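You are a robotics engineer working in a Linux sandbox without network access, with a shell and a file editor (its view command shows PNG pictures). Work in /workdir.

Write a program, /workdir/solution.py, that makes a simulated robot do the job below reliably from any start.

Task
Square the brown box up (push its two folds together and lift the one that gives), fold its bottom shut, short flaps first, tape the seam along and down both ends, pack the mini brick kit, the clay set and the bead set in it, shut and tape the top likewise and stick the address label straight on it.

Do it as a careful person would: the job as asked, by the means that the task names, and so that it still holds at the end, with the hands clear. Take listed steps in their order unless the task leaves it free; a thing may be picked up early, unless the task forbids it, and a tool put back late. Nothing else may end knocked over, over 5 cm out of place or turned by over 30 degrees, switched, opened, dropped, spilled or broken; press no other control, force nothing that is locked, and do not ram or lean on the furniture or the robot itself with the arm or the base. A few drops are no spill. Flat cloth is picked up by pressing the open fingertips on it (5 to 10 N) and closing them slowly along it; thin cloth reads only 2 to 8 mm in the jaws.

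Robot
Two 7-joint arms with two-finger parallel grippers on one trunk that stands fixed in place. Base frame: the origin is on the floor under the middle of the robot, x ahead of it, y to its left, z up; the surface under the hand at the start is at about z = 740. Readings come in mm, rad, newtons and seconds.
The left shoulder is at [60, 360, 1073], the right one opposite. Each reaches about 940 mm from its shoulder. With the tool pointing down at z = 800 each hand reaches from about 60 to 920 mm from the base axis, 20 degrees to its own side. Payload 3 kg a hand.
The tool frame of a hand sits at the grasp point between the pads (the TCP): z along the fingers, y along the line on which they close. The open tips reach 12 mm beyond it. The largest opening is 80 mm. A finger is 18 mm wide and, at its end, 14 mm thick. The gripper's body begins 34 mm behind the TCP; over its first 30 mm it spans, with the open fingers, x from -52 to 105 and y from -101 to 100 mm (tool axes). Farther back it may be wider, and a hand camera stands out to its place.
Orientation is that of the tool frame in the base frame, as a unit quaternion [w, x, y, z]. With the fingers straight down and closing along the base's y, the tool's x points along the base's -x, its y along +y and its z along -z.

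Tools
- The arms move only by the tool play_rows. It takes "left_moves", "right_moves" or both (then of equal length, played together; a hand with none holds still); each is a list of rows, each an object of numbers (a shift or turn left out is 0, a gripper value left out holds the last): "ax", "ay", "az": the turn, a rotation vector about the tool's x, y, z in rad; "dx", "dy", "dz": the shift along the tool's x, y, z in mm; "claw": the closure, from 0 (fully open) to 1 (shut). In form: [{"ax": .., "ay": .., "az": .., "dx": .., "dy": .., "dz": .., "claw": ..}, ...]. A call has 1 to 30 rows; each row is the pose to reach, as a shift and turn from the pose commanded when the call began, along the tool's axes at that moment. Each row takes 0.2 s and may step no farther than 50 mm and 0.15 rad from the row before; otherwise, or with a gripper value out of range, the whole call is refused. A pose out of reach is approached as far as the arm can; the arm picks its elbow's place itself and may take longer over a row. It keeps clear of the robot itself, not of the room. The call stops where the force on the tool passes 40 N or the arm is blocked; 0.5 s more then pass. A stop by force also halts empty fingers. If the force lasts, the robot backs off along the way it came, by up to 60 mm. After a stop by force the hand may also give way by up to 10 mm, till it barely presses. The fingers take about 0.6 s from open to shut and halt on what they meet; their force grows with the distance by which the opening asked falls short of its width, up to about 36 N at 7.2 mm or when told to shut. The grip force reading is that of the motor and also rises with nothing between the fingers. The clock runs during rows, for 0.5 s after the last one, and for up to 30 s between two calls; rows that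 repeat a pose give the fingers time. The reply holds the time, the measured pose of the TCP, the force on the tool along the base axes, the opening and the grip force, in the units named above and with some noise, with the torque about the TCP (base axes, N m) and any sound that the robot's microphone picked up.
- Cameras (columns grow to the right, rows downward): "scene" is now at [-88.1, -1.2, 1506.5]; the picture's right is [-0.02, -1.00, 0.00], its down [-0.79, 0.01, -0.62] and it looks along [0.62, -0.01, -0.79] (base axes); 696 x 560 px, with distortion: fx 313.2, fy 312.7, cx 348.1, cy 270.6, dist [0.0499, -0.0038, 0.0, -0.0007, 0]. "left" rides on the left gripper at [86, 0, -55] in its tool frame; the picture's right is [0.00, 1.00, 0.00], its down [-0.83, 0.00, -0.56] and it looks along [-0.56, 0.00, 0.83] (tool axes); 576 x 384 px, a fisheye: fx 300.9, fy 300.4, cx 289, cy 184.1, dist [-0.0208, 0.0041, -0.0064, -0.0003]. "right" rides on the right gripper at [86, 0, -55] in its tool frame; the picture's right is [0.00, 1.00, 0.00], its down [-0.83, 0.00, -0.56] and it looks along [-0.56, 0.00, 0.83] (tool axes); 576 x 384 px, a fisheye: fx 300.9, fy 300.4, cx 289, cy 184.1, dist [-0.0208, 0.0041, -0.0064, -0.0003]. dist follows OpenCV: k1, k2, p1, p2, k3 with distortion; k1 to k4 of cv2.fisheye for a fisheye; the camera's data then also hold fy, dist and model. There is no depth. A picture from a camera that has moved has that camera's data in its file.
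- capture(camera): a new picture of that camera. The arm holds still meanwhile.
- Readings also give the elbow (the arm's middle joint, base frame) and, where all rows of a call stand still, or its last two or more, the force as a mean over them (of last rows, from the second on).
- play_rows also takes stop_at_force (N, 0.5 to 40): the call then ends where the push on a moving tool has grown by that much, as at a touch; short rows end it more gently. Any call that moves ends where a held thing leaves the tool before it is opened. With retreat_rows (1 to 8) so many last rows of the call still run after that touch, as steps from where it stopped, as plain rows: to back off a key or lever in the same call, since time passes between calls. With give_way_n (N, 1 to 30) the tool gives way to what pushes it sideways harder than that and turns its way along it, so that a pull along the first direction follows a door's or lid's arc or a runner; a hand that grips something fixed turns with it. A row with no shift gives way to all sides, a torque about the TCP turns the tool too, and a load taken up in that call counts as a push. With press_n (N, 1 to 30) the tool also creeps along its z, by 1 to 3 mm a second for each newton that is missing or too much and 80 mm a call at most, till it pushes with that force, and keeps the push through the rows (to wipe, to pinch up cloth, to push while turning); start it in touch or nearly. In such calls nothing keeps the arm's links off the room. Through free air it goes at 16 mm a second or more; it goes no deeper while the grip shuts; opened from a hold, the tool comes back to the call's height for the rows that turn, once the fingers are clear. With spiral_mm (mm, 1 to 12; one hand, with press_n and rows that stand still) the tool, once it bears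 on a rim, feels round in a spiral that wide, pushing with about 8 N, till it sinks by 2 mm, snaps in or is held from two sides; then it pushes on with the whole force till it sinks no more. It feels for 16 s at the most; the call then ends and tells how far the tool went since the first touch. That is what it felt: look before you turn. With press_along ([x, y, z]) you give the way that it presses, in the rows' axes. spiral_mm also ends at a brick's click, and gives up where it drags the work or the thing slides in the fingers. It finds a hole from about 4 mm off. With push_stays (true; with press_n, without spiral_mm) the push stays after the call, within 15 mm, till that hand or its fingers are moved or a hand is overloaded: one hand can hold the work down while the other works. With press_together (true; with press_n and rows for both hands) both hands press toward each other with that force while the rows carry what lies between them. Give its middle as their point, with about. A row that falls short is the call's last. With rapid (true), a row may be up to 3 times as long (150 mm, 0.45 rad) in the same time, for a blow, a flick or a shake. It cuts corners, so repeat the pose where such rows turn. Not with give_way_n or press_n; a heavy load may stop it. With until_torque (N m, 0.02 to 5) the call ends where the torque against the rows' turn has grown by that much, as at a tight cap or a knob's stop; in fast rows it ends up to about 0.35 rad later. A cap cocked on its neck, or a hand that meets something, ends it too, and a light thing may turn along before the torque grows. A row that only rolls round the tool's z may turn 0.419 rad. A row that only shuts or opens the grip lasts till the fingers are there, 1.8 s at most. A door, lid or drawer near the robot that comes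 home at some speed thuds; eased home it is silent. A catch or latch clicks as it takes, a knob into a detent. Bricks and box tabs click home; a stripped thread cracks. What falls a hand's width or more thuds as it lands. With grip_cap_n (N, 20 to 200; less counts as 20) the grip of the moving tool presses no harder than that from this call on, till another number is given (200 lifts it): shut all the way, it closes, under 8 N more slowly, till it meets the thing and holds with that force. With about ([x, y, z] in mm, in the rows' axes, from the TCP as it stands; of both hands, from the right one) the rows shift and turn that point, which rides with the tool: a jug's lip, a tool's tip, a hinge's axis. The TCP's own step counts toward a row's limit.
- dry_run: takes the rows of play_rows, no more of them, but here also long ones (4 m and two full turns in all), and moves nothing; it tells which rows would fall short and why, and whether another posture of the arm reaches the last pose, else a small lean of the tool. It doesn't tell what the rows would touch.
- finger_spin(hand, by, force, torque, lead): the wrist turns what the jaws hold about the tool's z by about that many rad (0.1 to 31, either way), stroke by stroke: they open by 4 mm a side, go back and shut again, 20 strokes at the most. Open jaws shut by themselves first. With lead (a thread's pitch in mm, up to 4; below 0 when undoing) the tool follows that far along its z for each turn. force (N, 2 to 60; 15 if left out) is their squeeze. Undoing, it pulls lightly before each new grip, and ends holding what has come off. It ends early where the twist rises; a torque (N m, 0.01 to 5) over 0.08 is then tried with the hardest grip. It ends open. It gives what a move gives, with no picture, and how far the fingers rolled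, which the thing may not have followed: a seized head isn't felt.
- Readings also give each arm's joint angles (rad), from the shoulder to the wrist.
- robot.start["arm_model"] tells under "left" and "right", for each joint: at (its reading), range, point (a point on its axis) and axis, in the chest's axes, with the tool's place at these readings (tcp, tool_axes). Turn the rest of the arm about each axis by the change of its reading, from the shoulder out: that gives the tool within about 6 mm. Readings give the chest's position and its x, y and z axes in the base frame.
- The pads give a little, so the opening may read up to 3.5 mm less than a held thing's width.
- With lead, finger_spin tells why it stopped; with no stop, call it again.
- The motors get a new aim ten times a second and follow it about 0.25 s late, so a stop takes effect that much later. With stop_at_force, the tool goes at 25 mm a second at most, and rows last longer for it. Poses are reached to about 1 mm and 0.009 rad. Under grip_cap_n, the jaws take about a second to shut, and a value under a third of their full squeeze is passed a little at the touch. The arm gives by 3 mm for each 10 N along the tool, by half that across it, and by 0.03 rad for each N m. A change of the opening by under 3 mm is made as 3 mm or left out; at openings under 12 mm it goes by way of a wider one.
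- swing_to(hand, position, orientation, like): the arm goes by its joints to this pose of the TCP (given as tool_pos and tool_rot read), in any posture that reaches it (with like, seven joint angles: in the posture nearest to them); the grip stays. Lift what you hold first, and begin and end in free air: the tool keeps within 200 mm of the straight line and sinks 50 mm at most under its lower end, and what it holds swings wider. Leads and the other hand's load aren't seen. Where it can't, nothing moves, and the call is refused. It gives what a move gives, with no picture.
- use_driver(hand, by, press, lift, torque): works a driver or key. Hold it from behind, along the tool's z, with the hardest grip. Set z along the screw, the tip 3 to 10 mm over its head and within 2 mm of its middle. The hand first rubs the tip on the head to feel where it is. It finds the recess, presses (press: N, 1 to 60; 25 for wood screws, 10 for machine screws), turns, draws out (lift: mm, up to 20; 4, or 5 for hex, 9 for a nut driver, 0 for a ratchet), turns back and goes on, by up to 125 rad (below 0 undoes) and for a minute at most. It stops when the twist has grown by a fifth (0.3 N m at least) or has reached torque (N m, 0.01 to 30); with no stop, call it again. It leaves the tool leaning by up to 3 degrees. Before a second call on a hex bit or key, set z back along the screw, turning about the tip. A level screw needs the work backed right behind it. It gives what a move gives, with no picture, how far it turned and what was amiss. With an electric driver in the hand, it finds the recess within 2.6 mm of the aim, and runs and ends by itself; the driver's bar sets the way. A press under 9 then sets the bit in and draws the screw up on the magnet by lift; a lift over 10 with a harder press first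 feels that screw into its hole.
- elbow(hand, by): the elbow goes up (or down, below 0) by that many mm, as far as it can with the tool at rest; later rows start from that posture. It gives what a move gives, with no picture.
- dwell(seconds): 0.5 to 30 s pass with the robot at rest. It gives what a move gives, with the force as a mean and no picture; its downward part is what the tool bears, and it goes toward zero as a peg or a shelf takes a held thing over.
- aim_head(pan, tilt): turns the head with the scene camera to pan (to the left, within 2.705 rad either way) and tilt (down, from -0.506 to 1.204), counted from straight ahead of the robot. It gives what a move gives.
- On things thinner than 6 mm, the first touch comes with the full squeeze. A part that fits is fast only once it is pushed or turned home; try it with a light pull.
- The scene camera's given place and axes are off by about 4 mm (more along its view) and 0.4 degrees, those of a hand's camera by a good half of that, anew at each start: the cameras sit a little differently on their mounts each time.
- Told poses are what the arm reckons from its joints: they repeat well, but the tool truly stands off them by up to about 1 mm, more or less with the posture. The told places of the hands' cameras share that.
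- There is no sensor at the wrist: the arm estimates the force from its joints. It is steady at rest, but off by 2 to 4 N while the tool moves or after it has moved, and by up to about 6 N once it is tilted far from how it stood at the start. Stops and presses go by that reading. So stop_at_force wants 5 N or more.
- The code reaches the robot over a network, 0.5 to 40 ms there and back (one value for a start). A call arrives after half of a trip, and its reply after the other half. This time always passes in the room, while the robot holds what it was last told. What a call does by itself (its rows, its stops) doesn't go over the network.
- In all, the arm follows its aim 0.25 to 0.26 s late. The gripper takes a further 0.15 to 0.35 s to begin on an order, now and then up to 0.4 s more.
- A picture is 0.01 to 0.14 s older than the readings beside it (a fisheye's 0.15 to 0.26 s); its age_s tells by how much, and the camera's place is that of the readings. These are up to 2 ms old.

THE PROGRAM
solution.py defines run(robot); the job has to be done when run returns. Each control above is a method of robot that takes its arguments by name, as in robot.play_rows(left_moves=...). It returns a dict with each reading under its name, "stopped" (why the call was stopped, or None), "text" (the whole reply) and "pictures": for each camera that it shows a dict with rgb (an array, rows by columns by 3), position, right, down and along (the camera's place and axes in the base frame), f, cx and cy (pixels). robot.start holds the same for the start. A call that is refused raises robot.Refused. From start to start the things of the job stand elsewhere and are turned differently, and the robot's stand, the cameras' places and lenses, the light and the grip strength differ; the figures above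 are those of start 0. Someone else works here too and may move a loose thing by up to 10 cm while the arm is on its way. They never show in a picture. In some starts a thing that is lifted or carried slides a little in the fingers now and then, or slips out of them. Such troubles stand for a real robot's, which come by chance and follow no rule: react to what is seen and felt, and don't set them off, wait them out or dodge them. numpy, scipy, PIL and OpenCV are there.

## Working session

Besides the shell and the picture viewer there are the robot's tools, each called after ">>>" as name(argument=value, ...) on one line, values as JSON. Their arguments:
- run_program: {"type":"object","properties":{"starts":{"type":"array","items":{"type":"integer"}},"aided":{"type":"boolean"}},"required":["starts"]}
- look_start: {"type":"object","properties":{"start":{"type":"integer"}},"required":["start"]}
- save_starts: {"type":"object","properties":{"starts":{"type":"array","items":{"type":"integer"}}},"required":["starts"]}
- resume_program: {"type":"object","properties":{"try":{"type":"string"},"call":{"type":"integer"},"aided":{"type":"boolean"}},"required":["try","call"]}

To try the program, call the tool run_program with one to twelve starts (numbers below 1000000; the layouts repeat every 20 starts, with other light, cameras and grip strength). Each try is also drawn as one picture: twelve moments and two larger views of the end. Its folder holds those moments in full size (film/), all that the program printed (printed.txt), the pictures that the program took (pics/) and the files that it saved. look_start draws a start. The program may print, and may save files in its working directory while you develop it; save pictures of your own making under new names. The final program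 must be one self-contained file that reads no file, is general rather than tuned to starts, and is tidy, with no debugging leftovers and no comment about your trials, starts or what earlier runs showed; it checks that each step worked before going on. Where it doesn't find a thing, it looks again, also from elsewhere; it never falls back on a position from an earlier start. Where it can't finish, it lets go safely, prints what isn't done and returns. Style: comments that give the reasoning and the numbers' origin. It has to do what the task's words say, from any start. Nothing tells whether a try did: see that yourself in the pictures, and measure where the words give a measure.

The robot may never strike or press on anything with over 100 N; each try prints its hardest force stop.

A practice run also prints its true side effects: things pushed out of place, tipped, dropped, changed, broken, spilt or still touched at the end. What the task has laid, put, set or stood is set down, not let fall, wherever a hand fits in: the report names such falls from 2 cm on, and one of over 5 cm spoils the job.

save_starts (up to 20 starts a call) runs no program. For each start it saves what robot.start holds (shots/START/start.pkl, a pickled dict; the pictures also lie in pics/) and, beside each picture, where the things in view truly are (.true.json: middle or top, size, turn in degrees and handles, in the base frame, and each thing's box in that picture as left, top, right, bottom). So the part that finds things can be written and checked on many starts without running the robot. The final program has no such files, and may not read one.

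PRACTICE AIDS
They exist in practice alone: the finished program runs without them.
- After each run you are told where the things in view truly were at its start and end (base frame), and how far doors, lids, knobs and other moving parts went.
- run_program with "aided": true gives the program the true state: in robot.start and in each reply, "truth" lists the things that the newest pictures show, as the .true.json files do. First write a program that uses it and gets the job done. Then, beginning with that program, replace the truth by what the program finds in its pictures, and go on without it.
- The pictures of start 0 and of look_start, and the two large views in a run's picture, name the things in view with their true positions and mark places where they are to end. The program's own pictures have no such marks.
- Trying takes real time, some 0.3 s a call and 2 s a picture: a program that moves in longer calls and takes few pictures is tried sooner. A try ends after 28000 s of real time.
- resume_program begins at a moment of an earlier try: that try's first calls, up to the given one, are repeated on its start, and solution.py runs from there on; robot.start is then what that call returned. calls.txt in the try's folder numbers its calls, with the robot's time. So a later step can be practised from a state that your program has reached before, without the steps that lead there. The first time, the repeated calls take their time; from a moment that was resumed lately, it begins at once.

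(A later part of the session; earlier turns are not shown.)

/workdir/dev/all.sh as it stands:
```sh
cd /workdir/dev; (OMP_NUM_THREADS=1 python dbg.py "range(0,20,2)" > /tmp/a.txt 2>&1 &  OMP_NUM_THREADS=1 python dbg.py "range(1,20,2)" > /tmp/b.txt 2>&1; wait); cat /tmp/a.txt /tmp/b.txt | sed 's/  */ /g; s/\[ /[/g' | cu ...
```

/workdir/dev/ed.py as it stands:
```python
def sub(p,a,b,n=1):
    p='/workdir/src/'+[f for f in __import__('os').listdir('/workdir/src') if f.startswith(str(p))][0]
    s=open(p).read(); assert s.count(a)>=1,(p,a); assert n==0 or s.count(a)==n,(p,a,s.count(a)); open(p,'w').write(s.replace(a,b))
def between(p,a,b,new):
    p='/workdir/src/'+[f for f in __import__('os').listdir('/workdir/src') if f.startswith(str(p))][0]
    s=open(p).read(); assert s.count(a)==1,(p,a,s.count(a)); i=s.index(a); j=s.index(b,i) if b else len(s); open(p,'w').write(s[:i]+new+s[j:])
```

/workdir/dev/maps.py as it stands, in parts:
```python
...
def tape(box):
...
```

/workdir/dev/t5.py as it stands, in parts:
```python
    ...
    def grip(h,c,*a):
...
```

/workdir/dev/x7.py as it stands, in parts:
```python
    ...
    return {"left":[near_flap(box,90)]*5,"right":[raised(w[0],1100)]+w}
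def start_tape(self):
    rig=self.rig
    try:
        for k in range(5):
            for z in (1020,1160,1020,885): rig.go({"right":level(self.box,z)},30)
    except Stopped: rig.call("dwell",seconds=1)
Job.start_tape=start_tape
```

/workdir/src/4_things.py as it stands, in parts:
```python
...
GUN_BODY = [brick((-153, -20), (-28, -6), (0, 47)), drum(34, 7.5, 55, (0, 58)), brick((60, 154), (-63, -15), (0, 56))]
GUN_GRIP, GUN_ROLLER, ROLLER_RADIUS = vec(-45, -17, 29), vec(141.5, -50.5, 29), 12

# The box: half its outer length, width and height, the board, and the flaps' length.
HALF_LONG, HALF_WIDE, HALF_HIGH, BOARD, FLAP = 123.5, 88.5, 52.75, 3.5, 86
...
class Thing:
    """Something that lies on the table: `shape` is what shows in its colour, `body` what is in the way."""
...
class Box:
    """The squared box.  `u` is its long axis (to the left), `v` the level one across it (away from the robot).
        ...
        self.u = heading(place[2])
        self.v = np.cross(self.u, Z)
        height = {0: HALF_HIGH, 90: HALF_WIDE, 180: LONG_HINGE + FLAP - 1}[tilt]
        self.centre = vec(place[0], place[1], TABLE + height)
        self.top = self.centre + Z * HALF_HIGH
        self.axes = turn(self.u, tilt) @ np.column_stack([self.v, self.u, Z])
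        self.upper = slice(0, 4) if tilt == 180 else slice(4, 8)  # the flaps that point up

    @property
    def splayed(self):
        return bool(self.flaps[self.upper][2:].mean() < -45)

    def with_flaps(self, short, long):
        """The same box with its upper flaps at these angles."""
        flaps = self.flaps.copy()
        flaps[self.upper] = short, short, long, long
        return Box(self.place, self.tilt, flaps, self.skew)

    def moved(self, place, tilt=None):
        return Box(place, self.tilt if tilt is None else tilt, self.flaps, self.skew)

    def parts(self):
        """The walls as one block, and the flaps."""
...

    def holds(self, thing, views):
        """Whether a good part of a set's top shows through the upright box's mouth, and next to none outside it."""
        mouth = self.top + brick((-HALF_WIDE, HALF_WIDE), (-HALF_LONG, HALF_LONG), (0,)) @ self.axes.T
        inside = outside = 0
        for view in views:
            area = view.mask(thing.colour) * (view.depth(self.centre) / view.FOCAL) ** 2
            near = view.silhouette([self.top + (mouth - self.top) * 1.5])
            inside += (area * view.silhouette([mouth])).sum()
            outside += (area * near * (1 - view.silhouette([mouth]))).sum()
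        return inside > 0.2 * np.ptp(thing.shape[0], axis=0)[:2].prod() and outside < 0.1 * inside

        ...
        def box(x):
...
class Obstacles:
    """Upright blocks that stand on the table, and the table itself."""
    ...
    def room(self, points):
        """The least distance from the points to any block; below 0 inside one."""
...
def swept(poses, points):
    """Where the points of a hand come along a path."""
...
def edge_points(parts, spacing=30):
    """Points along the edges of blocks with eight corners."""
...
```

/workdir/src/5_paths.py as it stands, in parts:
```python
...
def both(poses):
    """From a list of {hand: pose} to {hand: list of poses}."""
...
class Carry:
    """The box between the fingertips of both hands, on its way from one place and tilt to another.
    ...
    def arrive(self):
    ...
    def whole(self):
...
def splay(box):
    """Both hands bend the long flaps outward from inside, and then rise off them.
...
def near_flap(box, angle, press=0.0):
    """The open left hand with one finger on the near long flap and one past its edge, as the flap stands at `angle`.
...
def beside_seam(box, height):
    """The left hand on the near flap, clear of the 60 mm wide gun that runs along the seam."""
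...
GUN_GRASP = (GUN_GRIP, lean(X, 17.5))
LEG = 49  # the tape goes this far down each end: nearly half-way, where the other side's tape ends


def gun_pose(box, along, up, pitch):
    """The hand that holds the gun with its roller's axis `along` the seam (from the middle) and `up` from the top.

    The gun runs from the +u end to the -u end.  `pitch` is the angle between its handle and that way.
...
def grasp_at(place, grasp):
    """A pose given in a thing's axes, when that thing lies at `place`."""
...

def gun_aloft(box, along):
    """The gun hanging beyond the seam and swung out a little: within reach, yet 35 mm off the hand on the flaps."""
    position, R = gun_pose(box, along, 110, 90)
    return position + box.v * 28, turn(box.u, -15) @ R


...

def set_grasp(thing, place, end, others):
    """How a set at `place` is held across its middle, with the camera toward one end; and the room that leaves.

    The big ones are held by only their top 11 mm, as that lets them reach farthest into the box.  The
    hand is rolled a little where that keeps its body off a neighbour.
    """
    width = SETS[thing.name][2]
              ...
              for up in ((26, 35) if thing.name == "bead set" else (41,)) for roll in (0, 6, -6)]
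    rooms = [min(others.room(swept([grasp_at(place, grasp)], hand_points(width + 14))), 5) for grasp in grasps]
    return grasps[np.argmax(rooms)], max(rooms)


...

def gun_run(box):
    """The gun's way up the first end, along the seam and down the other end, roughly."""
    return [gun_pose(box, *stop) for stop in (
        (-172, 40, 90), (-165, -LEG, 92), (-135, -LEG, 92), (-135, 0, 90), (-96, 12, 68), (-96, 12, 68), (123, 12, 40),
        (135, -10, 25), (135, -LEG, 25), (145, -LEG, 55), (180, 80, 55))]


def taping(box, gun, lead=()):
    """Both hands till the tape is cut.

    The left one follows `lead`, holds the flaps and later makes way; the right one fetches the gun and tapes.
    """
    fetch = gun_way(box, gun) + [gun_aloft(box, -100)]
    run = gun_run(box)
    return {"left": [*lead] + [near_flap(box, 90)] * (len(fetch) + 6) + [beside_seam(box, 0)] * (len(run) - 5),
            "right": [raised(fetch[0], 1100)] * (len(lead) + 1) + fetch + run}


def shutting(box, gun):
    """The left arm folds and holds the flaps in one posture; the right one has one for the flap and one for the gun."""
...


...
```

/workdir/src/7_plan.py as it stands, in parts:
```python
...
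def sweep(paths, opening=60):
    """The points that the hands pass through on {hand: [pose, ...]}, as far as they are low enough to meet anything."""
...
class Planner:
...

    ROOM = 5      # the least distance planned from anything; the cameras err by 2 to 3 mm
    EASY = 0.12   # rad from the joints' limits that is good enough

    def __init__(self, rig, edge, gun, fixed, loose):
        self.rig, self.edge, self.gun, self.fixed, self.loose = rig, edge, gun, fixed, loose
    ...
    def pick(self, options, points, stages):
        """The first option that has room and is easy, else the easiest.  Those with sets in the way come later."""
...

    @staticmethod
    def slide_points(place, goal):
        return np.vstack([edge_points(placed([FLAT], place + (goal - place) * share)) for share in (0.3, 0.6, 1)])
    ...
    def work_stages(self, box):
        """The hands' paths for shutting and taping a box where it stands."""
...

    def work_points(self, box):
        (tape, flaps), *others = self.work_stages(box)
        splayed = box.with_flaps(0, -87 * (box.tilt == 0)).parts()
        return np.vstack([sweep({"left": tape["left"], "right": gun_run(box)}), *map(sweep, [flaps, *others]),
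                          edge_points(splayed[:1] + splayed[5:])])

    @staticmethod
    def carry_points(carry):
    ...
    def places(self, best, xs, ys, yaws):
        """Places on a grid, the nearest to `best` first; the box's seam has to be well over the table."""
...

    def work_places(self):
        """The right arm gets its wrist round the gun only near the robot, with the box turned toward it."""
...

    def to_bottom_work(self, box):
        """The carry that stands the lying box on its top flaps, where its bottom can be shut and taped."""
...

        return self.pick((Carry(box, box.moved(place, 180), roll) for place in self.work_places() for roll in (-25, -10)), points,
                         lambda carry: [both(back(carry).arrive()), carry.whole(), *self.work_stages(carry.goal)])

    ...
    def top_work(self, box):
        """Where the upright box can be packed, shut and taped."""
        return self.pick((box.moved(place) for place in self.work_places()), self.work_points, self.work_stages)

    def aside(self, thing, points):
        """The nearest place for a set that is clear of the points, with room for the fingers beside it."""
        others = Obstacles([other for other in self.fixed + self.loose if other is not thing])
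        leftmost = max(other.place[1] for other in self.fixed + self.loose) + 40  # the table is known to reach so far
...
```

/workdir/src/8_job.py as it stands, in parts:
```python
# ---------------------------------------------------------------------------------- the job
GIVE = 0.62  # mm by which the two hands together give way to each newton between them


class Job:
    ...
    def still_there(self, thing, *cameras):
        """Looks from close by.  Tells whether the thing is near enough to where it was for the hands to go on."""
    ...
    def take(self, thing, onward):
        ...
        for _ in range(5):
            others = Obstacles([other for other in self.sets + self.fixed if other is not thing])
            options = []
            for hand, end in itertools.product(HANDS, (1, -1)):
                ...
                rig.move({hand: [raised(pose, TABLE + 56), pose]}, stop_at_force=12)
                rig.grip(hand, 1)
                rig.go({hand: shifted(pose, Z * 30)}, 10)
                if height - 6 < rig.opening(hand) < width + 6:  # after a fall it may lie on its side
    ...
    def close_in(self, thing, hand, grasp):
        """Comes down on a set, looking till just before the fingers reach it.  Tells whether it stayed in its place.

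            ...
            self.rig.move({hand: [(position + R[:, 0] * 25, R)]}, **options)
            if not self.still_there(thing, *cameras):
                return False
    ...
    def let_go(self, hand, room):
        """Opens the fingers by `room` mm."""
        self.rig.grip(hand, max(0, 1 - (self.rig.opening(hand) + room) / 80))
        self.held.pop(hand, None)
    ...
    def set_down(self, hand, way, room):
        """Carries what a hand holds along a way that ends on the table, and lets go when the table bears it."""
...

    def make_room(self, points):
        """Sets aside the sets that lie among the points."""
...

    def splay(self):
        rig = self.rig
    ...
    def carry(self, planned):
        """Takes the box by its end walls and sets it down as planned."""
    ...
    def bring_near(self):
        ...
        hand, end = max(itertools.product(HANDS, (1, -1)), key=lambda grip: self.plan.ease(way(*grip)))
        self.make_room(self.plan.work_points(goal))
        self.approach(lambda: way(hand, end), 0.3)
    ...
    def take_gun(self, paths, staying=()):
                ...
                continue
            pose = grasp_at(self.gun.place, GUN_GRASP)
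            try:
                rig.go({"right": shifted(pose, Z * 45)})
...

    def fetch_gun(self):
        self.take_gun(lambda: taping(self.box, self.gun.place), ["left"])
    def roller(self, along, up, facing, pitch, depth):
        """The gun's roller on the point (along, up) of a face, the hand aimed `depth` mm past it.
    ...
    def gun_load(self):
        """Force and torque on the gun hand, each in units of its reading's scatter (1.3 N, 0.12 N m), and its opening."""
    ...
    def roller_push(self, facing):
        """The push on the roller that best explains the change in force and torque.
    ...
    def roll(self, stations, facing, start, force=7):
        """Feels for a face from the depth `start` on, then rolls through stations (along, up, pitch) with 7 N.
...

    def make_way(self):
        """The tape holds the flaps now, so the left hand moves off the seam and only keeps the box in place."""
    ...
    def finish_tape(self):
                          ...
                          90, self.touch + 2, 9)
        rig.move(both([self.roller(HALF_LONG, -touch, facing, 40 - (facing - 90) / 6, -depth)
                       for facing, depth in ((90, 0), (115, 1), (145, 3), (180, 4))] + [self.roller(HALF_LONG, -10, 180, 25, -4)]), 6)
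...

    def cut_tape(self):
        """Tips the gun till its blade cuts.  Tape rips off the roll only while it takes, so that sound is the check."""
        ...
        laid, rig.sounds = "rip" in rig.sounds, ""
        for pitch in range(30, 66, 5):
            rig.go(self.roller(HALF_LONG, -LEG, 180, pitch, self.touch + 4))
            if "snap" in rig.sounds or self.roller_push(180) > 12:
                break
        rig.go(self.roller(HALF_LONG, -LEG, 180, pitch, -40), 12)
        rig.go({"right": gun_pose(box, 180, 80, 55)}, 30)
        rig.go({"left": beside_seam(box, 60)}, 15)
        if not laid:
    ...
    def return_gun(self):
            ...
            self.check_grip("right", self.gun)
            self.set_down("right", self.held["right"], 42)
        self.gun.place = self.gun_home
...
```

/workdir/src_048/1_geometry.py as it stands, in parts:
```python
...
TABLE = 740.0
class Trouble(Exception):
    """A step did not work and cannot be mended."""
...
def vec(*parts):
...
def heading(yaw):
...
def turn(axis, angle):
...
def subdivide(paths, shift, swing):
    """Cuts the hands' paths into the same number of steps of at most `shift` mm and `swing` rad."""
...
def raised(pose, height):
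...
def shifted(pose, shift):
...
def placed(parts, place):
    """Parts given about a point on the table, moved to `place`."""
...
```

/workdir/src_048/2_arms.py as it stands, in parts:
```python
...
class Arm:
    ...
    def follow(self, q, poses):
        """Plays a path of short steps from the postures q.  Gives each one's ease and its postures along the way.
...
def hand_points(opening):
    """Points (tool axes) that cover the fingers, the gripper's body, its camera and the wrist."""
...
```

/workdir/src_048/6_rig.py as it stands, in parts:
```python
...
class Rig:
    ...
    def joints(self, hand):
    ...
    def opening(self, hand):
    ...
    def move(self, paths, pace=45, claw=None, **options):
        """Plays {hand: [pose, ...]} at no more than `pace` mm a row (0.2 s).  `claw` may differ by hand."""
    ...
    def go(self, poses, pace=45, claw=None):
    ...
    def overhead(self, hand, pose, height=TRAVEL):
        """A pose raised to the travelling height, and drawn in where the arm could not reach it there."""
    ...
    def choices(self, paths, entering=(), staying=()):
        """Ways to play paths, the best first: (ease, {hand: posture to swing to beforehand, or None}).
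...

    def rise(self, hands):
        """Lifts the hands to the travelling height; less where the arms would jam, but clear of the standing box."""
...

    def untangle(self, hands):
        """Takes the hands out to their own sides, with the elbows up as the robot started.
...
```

```bash
cd /workdir; cp -r src src_049; PYTHONPATH=dev python - <<'E'
from ed import *
# ---- gun geometry and paths
sub(4,"""GUN_GRIP, GUN_ROLLER, ROLLER_RADIUS = vec(-45, -17, 29), vec(141.5, -50.5, 29), 12
""","""GUN_GRIP = vec(-33, -17, 29)  # on the handle, so far forward that one finger touches the roll
GUN_ROLLER, ROLLER_RADIUS = vec(141.5, -50.5, 29), 12
""")
sub(5,"""LEG = 49  # the tape goes this far down each end: nearly half-way, where the other side's tape ends
""","""LEG = 49  # the tape goes this far down each end: nearly half-way, where the other side's tape ends
# Tape takes from about 4 N on, and a weak grip is prised open by 0.65 N m.  On the first end the gun
# hangs, and the finger at its roll braces it.  On the last end it lies as flat as the gripper's body
# allows over the table, which makes the push's lever short.
FIRST_PITCH, LAST_PITCH = 86, 8
""")
between(5,"def gun_aloft(box, along):","def set_grasp(",'''def gun_level(box, along, beyond, height):
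    """The gun as it is carried, `beyond` the seam.

    Its handle lies on the lower finger and its roll leans on the upper one, so friction need not bear its 5 N.
    """
    position, R = gun_pose(box, along, 0, -15)
    return vec(*(position + box.v * beyond)[:2], height), R


def gun_way(box, place):
    """The hand that holds the gun, from its place till it is turned up, as low over the table as the hand can be."""
    take = grasp_at(place, GUN_GRASP)
    return [take, shifted(take, Z * 45), gun_level(box, 200, 70, TABLE + 145)]


def gun_over(box):
    """The gun's way on from there: past the hand on the flaps, and down in front of the first end."""
    height = box.top[2] + 135
    return [gun_level(box, 200, 70, height), gun_level(box, -185, 50, height),
            shifted(gun_pose(box, -185, 80, 35), box.v * 25), gun_pose(box, -175, 10, FIRST_PITCH)]


''')
between(5,"def gun_run(box):","def shutting(",'''def gun_run(box):
    """The gun's way up the first end, along the seam and down the other end, roughly."""
    return [gun_pose(box, *stop) for stop in (
        (-165, -LEG, FIRST_PITCH), (-135, -LEG, FIRST_PITCH), (-135, 0, FIRST_PITCH), (-96, 12, 68), (-96, 12, 68),
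        (123, 12, 40), (135, -10, LAST_PITCH), (135, -LEG, LAST_PITCH), (140, -LEG, 55), (175, -LEG, 55))]


def taping(box, gun, lead=()):
    """Both hands till the gun is back in its place.

    The left one follows `lead`, holds the flaps and later makes way; the right one fetches the gun and tapes.
    """
    fetch, run = gun_way(box, gun), gun_over(box) + gun_run(box)
    return {"left": [*lead] + [near_flap(box, 90)] * (len(fetch) + 9) + [beside_seam(box, 0)] * (len(fetch) + 6),
            "right": [raised(fetch[0], 1100)] * (len(lead) + 1) + fetch + run + fetch[::-1]}


''')
sub(5,"""    rooms = [min(others.room(swept([grasp_at(place, grasp)], hand_points(width + 14))), 5) for grasp in grasps]
""","""    poses = [grasp_at(place, grasp) for grasp in grasps]
    rooms = [min(others.room(swept([peering(pose, 62), pose], hand_points(width + 14))), 5) for pose in poses]
""")
sub(5,"def set_grasp(",'''def peering(pose, height):
    """A hand over its grasp on a set, but 25 mm along it, which brings the set's near end well into the camera's picture."""
    return shifted(raised(pose, TABLE + height), pose[1][:, 0] * 25)


def set_grasp(''')
sub(4,'''    def holds(self, thing, views):''','''    def obstacle(self):
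        return Thing("brown box", "brown", [part - Z * TABLE for part in self.moved((0, 0, 0)).parts()], place=self.place)

    def holds(self, thing, views):''')
# ---- planner
between(7,"    def work_points(self, box):","    @staticmethod\n    def carry_points",'''    def work_points(self, box):
        (tape, flaps), *others = self.work_stages(box)
        splayed = box.with_flaps(0, -87 * (box.tilt == 0)).parts()
        return np.vstack([sweep({"left": tape["left"]}), *map(sweep, [flaps, *others]), edge_points(splayed[:1] + splayed[5:]),
                          swept(gun_run(box)[:2], self.GUN_POINTS)])

''')
between(7,"    def work_places(self):","    def to_bottom_work(",'''    def work_places(self, box):
        """The right arm gets its wrist round the gun only near the robot, with the box turned toward it."""
        others = Obstacles([thing for thing in self.fixed if thing is not self.gun])
        for place in self.places((430, -180, 68), range(400, 501, 10), range(-300, -59, 30), (54, 61, 68, 75)):
            shut = Box(place, box.tilt).with_flaps(90, 90) if box.tilt == 180 else Box(place, 0, (90,) * 8)
            fetching = swept(gun_way(shut, self.gun.place), np.vstack([hand_points(64), self.GUN_POINTS]))
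            if min(Obstacles([shut.obstacle()]).room(fetching), others.room(fetching),
                   others.room(sweep({"right": gun_run(shut)}))) > self.ROOM:
                yield place

''')
sub(7,"shut = Box(place, box.tilt).with_flaps(90, 90) if box.tilt == 180 else Box(place, 0, (90,) * 8)","shut = box.moved(place, tilt).with_flaps(90, 90)")
sub(7,"def work_places(self, box):","def work_places(self, box, tilt):")
sub(7,"""        return self.pick((Carry(box, box.moved(place, 180), roll) for place in self.work_places() for roll in (-25, -10)), points,
                         lambda carry: [both(back(carry).arrive()), carry.whole(), *self.work_stages(carry.goal)])""",
"""        carries = (Carry(box, box.moved(place, 180), roll) for place in self.work_places(box, 180) for roll in (-25, -10))
        return self.pick(carries, points, lambda carry: [both(back(carry).arrive()), carry.whole(), *self.work_stages(carry.goal)])""")
sub(7,"for place in self.work_places()), self.work_points","for place in self.work_places(box, 0)), self.work_points")
sub(7,"""    EASY = 0.12   # rad from the joints' limits that is good enough
""","""    EASY = 0.12   # rad from the joints' limits that is good enough
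    GUN_POINTS = (np.vstack(GUN_BODY) - GUN_GRIP) @ GUN_GRASP[1]  # the held gun, in tool axes
""")
sub(7,'''    def aside(self, thing, points):
        """The nearest place for a set that is clear of the points, with room for the fingers beside it."""
        others = Obstacles([other for other in self.fixed + self.loose if other is not thing])''','''    def in_the_way(self, thing, points, boxes):
        """Whether a set lies among the points, or so near to a box that it could not be picked up."""
        near = Obstacles(boxes)
        return min(Obstacles([thing]).room(points), near.room(edge_points(placed(thing.shape, thing.place))),
                   max(set_grasp(thing, thing.place, end, near)[1] for end in (1, -1))) < self.ROOM

    def aside(self, thing, points, boxes):
        """The nearest place for a set that is clear of the points and the boxes, with room for the fingers beside it."""
        others = Obstacles([other for other in self.fixed + self.loose + boxes if other is not thing])''')
# ---- rig
between(6,"    def rise(self, hands):","    def untangle(",'''    def way_up(self, hand, height):
        """A hand's way straight up.  It tips on the way where its wrist would else come to a limit."""
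        def ease(way):
            steps = subdivide({hand: [self.aim[hand], *way]}, 40, 0.14)[hand]
            return min(self.arms[hand].follow(self.joints(hand), steps)[0][0], 0)

        low, (position, R) = raised(self.aim[hand], 950), self.overhead(hand, self.aim[hand], height)
        tips = [np.eye(3)] + [turn(heading(yaw), 30) for yaw in range(0, 360, 60)]
        return max(([low, (position, tip @ R)] for tip in tips), key=lambda way: round(ease(way) + 0.1, 1) if ease(way) < -0.1 else 0)

    def rise(self, hands):
        """Lifts the hands to the travelling height; less where the arms would jam, but clear of the standing box."""
        if all(self.aim[hand][0][2] > self.TRAVEL - 1 for hand in hands):
            return
        for height in (self.TRAVEL, 1080, 1040, 1000):
            paths = {hand: self.way_up(hand, height) for hand in hands}
            if self.choices(paths, staying=hands)[0][0] > 0:
                break
        try:
            self.move(paths)
        except Stopped:
            if min(self.aim[hand][0][2] for hand in hands) < 980:
                raise

''')
sub(6,"return min(self.arms[hand].follow(self.joints(hand), steps)[0][0], 0)","return min(self.arms[hand].follow(self.joints(hand), steps)[0][0], -0.1)  # below that it is not reached")
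sub(6,"key=lambda way: round(ease(way) + 0.1, 1) if ease(way) < -0.1 else 0)","key=ease)")
# ---- job
sub(8,"""GIVE = 0.62  # mm by which the two hands together give way to each newton between them
""","""GIVE = 0.62   # mm by which the two hands together give way to each newton between them
GENTLE = 24   # N of grip for the sets, whose card gives from about 35 N on
""")
sub(8,"""            others = Obstacles([other for other in self.sets + self.fixed if other is not thing])
            options = []""","""            others = Obstacles([other for other in self.sets + self.fixed + [self.box_thing] if other is not thing])
            options = []""")
sub(8,"""                rig.grip(hand, 1)
                rig.go({hand: shifted(pose, Z * 30)}, 10)""","""                rig.grip(hand, 1, GENTLE)
                rig.go({hand: shifted(pose, Z * 30)}, 10)""")
sub(8,"rig.grip(hand, max(0, 1 - (self.rig.opening(hand) + room) / 80))","rig.grip(hand, max(0, 1 - (self.rig.opening(hand) + room) / 80), GENTLE)")
between(8,'''        """Comes down on a set, looking''','''            if not self.still_there(thing, *cameras):''','''        """Comes down on a set, looking till just before the fingers reach it.  Tells whether it stayed in its place."""
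        for height, cameras, options in ((120, ("scene", hand), {}), (62, (hand,), {"stop_at_force": 12})):
            self.rig.move({hand: [peering(grasp_at(thing.place, grasp), height)]}, **options)
''')
between(8,"    def make_room(self, points):","    def splay(self):",'''    def make_room(self, points, *coming):
        """Sets aside the sets that lie among the points, or that a box in a coming place would hem in."""
        boxes = [box.obstacle() for box in coming]
        for thing in self.sets:
            if self.plan.in_the_way(thing, points, boxes):
                place = self.plan.aside(thing, points, boxes + [self.box_thing])
                hand, grasp = self.take(thing, lambda grasp: [grasp_at(place, grasp)])
                self.set_down(hand, [raised(grasp_at(place, grasp), 875), grasp_at(place, grasp)], 14)
                thing.place = place

''')
sub(8,'''    @property
    def plan(self):''','''    @property
    def box_thing(self):
        return self.box.obstacle() if self.box else self.flat

    @property
    def plan(self):''')
sub(8,"self.make_room(self.plan.work_points(goal))","self.make_room(self.plan.work_points(goal), goal.with_flaps(0, -87))")
between(8,"            pose = grasp_at(self.gun.place, GUN_GRASP)\n","    def fetch_gun(self):",'''            # The fingers come down behind the roll and go up to it; 4 mm too far only shifts the gun.
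            pose, ahead = grasp_at(self.gun.place, GUN_GRASP), heading(self.gun.place[2])
            try:
                rig.go({"right": shifted(pose, Z * 45 - ahead * 14)})
                rig.move({"right": [shifted(pose, -ahead * 14)]}, stop_at_force=12)
                rig.grip("right", 0.6)
                rig.go({"right": shifted(pose, ahead * 4)}, 4)
                rig.grip("right", 1)
            except Stopped:
                rig.grip("right", 0.2)
                continue
            if abs(rig.opening("right") - 22) < 3:
                self.gun_home = self.gun.place if self.gun_home is None else self.gun_home
                back = gun_way(self.box, self.gun_home)[::-1]
                self.held["right"] = [raised(back[0], self.box.top[2] + 230), *back]
                rig.move({"right": gun_way(self.box, self.gun.place)[1:]}, 25)
                return
            rig.grip("right", 0.2)
        raise Trouble("the tape gun could not be picked up")

''')
between(8,"    def start_tape(self):","    def make_way(self):",'''    def start_tape(self):
        """Lays the tape up the first end and far enough along the seam to hold the flaps."""
        rig = self.rig
        rig.move({"right": gun_over(self.box)}, 35)
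        rig.move(both([self.roller(-HALF_LONG, -LEG, 0, FIRST_PITCH, depth) for depth in (-30, -10)]), 25)
        if abs(rig.opening("right") - 22) > 2:
            raise Trouble("the tape gun has slipped in the fingers")
        self.rest, rig.sounds = self.gun_load(), ""
        touch = self.roll([(-HALF_LONG, up, FIRST_PITCH) for up in np.linspace(-LEG, -4, 5)], 0, -6)
        if "rip" not in rig.sounds:  # tape rips off the roll only where it takes
            rig.go(self.roller(-HALF_LONG, -4, 0, FIRST_PITCH, -30), 15)
            raise Trouble("the tape did not take on the box's end")
        # Pressed round the corner, the roller would catch on the ends of the long flaps.
        rig.move(both([self.roller(-HALF_LONG, -3, 0, FIRST_PITCH, touch)]
                      + [self.roller(touch - HALF_LONG, 0, facing, FIRST_PITCH - facing / 5, -1)
                         for facing in (10, 35, 62, 90)]), 6)
        self.touch = self.roll([(along, 0, 68) for along in (-117, -110, -103, -96)], 90, -0.5, 10)

''')
between(8,"        rig.move(both([self.roller(HALF_LONG, -touch, facing,","    def cut_tape(self):",'''        rig.move(both([self.roller(HALF_LONG, -touch, facing, np.interp(facing, (90, 180), (40, LAST_PITCH)), -depth)
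                       for facing, depth in ((90, 0), (115, 1), (145, 3), (180, 4))]
                      + [self.roller(HALF_LONG, -10, 180, LAST_PITCH, -4)]), 6)
        self.rest, rig.sounds = self.gun_load(), ""
        self.touch = self.roll([(HALF_LONG, up, LAST_PITCH) for up in np.linspace(-10, -LEG, 5)], 180, -2)

''')
sub(8,"""        for pitch in range(30, 66, 5):
            rig.go(self.roller(HALF_LONG, -LEG, 180, pitch, self.touch + 4))
            if "snap" in rig.sounds or self.roller_push(180) > 12:
                break
        rig.go(self.roller(HALF_LONG, -LEG, 180, pitch, -40), 12)
        rig.go({"right": gun_pose(box, 180, 80, 55)}, 30)
""","""        for pitch in (16, 24, *range(30, 66, 5)):
            rig.go(self.roller(HALF_LONG, -LEG, 180, pitch, self.touch + 3))
            if "snap" in rig.sounds or self.roller_push(180) > 15:
                break
        rig.go(self.roller(HALF_LONG, -LEG, 180, pitch, -40), 12)
        rig.go({"right": raised(gun_way(box, self.gun_home)[-1], box.top[2])}, 25)
""")
sub(8,"""            self.set_down("right", self.held["right"], 42)""","""            self.set_down("right", self.held["right"][1:], 42)""")
E
grep -n "box_points\|gun_aloft" src/*; bash dev/all.sh 2>&1 | tail -24
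```

```text
Traceback (most recent call last):
 File "/workdir/dev/dbg.py", line 23, in <module>
 for n in eval(sys.argv[1]): mockrun(n)
 ~~~~~~~^^^
 File "<string>", line 43, in mockrun
 File "<string>", line 23, in fetch_gun
NameError: name 'gun_aloft' is not defined
Traceback (most recent call last):
 File "/workdir/dev/dbg.py", line 23, in <module>
 for n in eval(sys.argv[1]): mockrun(n)
 ~~~~~~~^^^
 File "<string>", line 43, in mockrun
 File "<string>", line 23, in fetch_gun
NameError: name 'gun_aloft' is not defined
```

```bash
cd /workdir; wc -l src/*; cat dev/t5.py; cat dev/all.sh
```

```text
   123 src/1_geometry.py
   128 src/2_arms.py
   176 src/3_vision.py
   258 src/4_things.py
   374 src/5_paths.py
   260 src/6_rig.py
   155 src/7_plan.py
   708 src/8_job.py
  2182 total
exec(open('/workdir/dev/t3.py').read().split("if __name__")[0])
import traceback
def mockrun(n):
    L,th=world(n); M=Mock(n); J=Job(M); rig=J.rig
    real={'brown box':L['brown box'],'brick kit':th['mini brick kit'].place,'clay set':th['clay set'].place,'bead set':th['bead set'].place,'tape gun':th['red tape gun'].place,'address label':th['address label'].place,'leaflet':th['box leaflet'].place}
    def find(s,views):
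        if s.place is None: s.place=np.array(real[s.name],float)
        return True
    Box.refit=lambda s,*a,**k:(s,1); Thing.find=find; rig.look=lambda *c:[None]*len(c); J.edge=(vec(L['edge'][0],0,TABLE),X); Box.holds=lambda *a:True; Label.find=find; Label.gone=lambda *a:True; J.check_label=lambda:0
    globals()['table_edge']=lambda v:J.edge
    def feel(poses,push,goal,depths):
        d=depths[len(depths)//3]; rig.go(poses(d)); M.t+=.7*len(depths)//3; return d
    rig.feel=feel; J.hold_down=lambda h,p,f,first=0:rig.go({h:p(0)}) or 0
    def push(f): rig.sounds+='rip'; return 7
    J.roller_push=push
    f0=J.fetch_gun
    def fetch_gun():
        nonlocal o
        b=J.box; tube=Thing('b',None,[brick((-HALF_LONG,HALF_LONG),(-HALF_WIDE,HALF_WIDE),(0,b.top[2]-TABLE))]); tube.place=b.place
        gp=(np.vstack([edge_points([GUN_BODY[0],GUN_BODY[2]],15),GUN_BODY[1]])-GUN_GRASP[0])@GUN_GRASP[1]
        way=gun_way(b,J.gun.place); pts=swept(way,np.vstack([gp,hand_points(64)]))
        L=near_flap(b,90); lh=L[0]+hand_points(80)@L[1].T
        o+=f' gun[box {Obstacles([tube]).room(pts):.0f} oth {Obstacles(J.sets+[J.label,J.leaflet]).room(pts):.0f} left {cdist(swept([way[-1],gun_aloft(b,-100),gun_run(b)[0]],gp),lh).min():.0f}]'
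        sw=M.swings; f0(); o+='s'*(M.swings-sw)
    J.fetch_gun=fetch_gun
    for nm in ('start_tape','return_gun'):
        def w(f0=getattr(J,nm),nm=nm):
            nonlocal o
            sw=M.swings; f0(); o+=(' '+nm[:3]+'S')*(M.swings-sw)
        w.__name__=nm; setattr(J,nm,w)
    g0=rig.grip
    def grip(h,c,*a):
        g0(h,c,*a)
        if c==1: f=sys._getframe(1); M.w[h]=f.f_locals.get('width',22); rig.reply=M.reply()
    rig.grip=grip
    o=f'{n:2d}'; t0=time.time(); s0=J.slide; a0=J.take
    def slide(g): nonlocal o; o+=f' slide{(g-J.flat.place).round()}'; s0(g)
    def take(t,w):
        nonlocal o; r=a0(t,w); room=Obstacles([x for x in J.sets+J.fixed if x is not t]).room(swept([grasp_at(t.place,r[1])],hand_points(SETS[t.name][2]+14))); o+=f" {t.name[:2]}{r[0][0].upper()}"+(f'(room {room:.0f})' if room<5 else ''); return r
    J.slide=slide; J.take=take
    for k,(_,st) in enumerate([(w,st) for w,sts in J.stages() for st in sts]):
        M.gap=999; M.room=9; sw=M.swings
        try: st()
        except Trouble as e: o+=f' FAIL {k} {st.__name__}: {e} {[(f.name,f.lineno) for f in traceback.extract_tb(e.__traceback__)][1:]} {M.q}'; break
        if M.gap<30: o+=f' gap{k}={M.gap:.0f}'+(f' {M.where}\n' if os.environ.get('V') else '')
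        if M.room<.06: o+=f' lim{k}={M.room:.2f}'+(f' {M.lim}\n' if os.environ.get('V') else '')
        if st.__name__ in('turn_bottom_up','bring_near','lay_down'): o+=f' {J.box.place.astype(int)}'
    print(o,f'| sim {M.t:.0f}s swings {M.swings} cpu {time.time()-t0:.0f}',flush=True)
if __name__=='__main__':
    for n in eval(sys.argv[1]): mockrun(n)
cd /workdir/dev; (OMP_NUM_THREADS=1 python dbg.py "range(0,20,2)" > /tmp/a.txt 2>&1 &  OMP_NUM_THREADS=1 python dbg.py "range(1,20,2)" > /tmp/b.txt 2>&1; wait); cat /tmp/a.txt /tmp/b.txt | sed 's/  */ /g; s/\[ /[/g' | cut -c1-330
```

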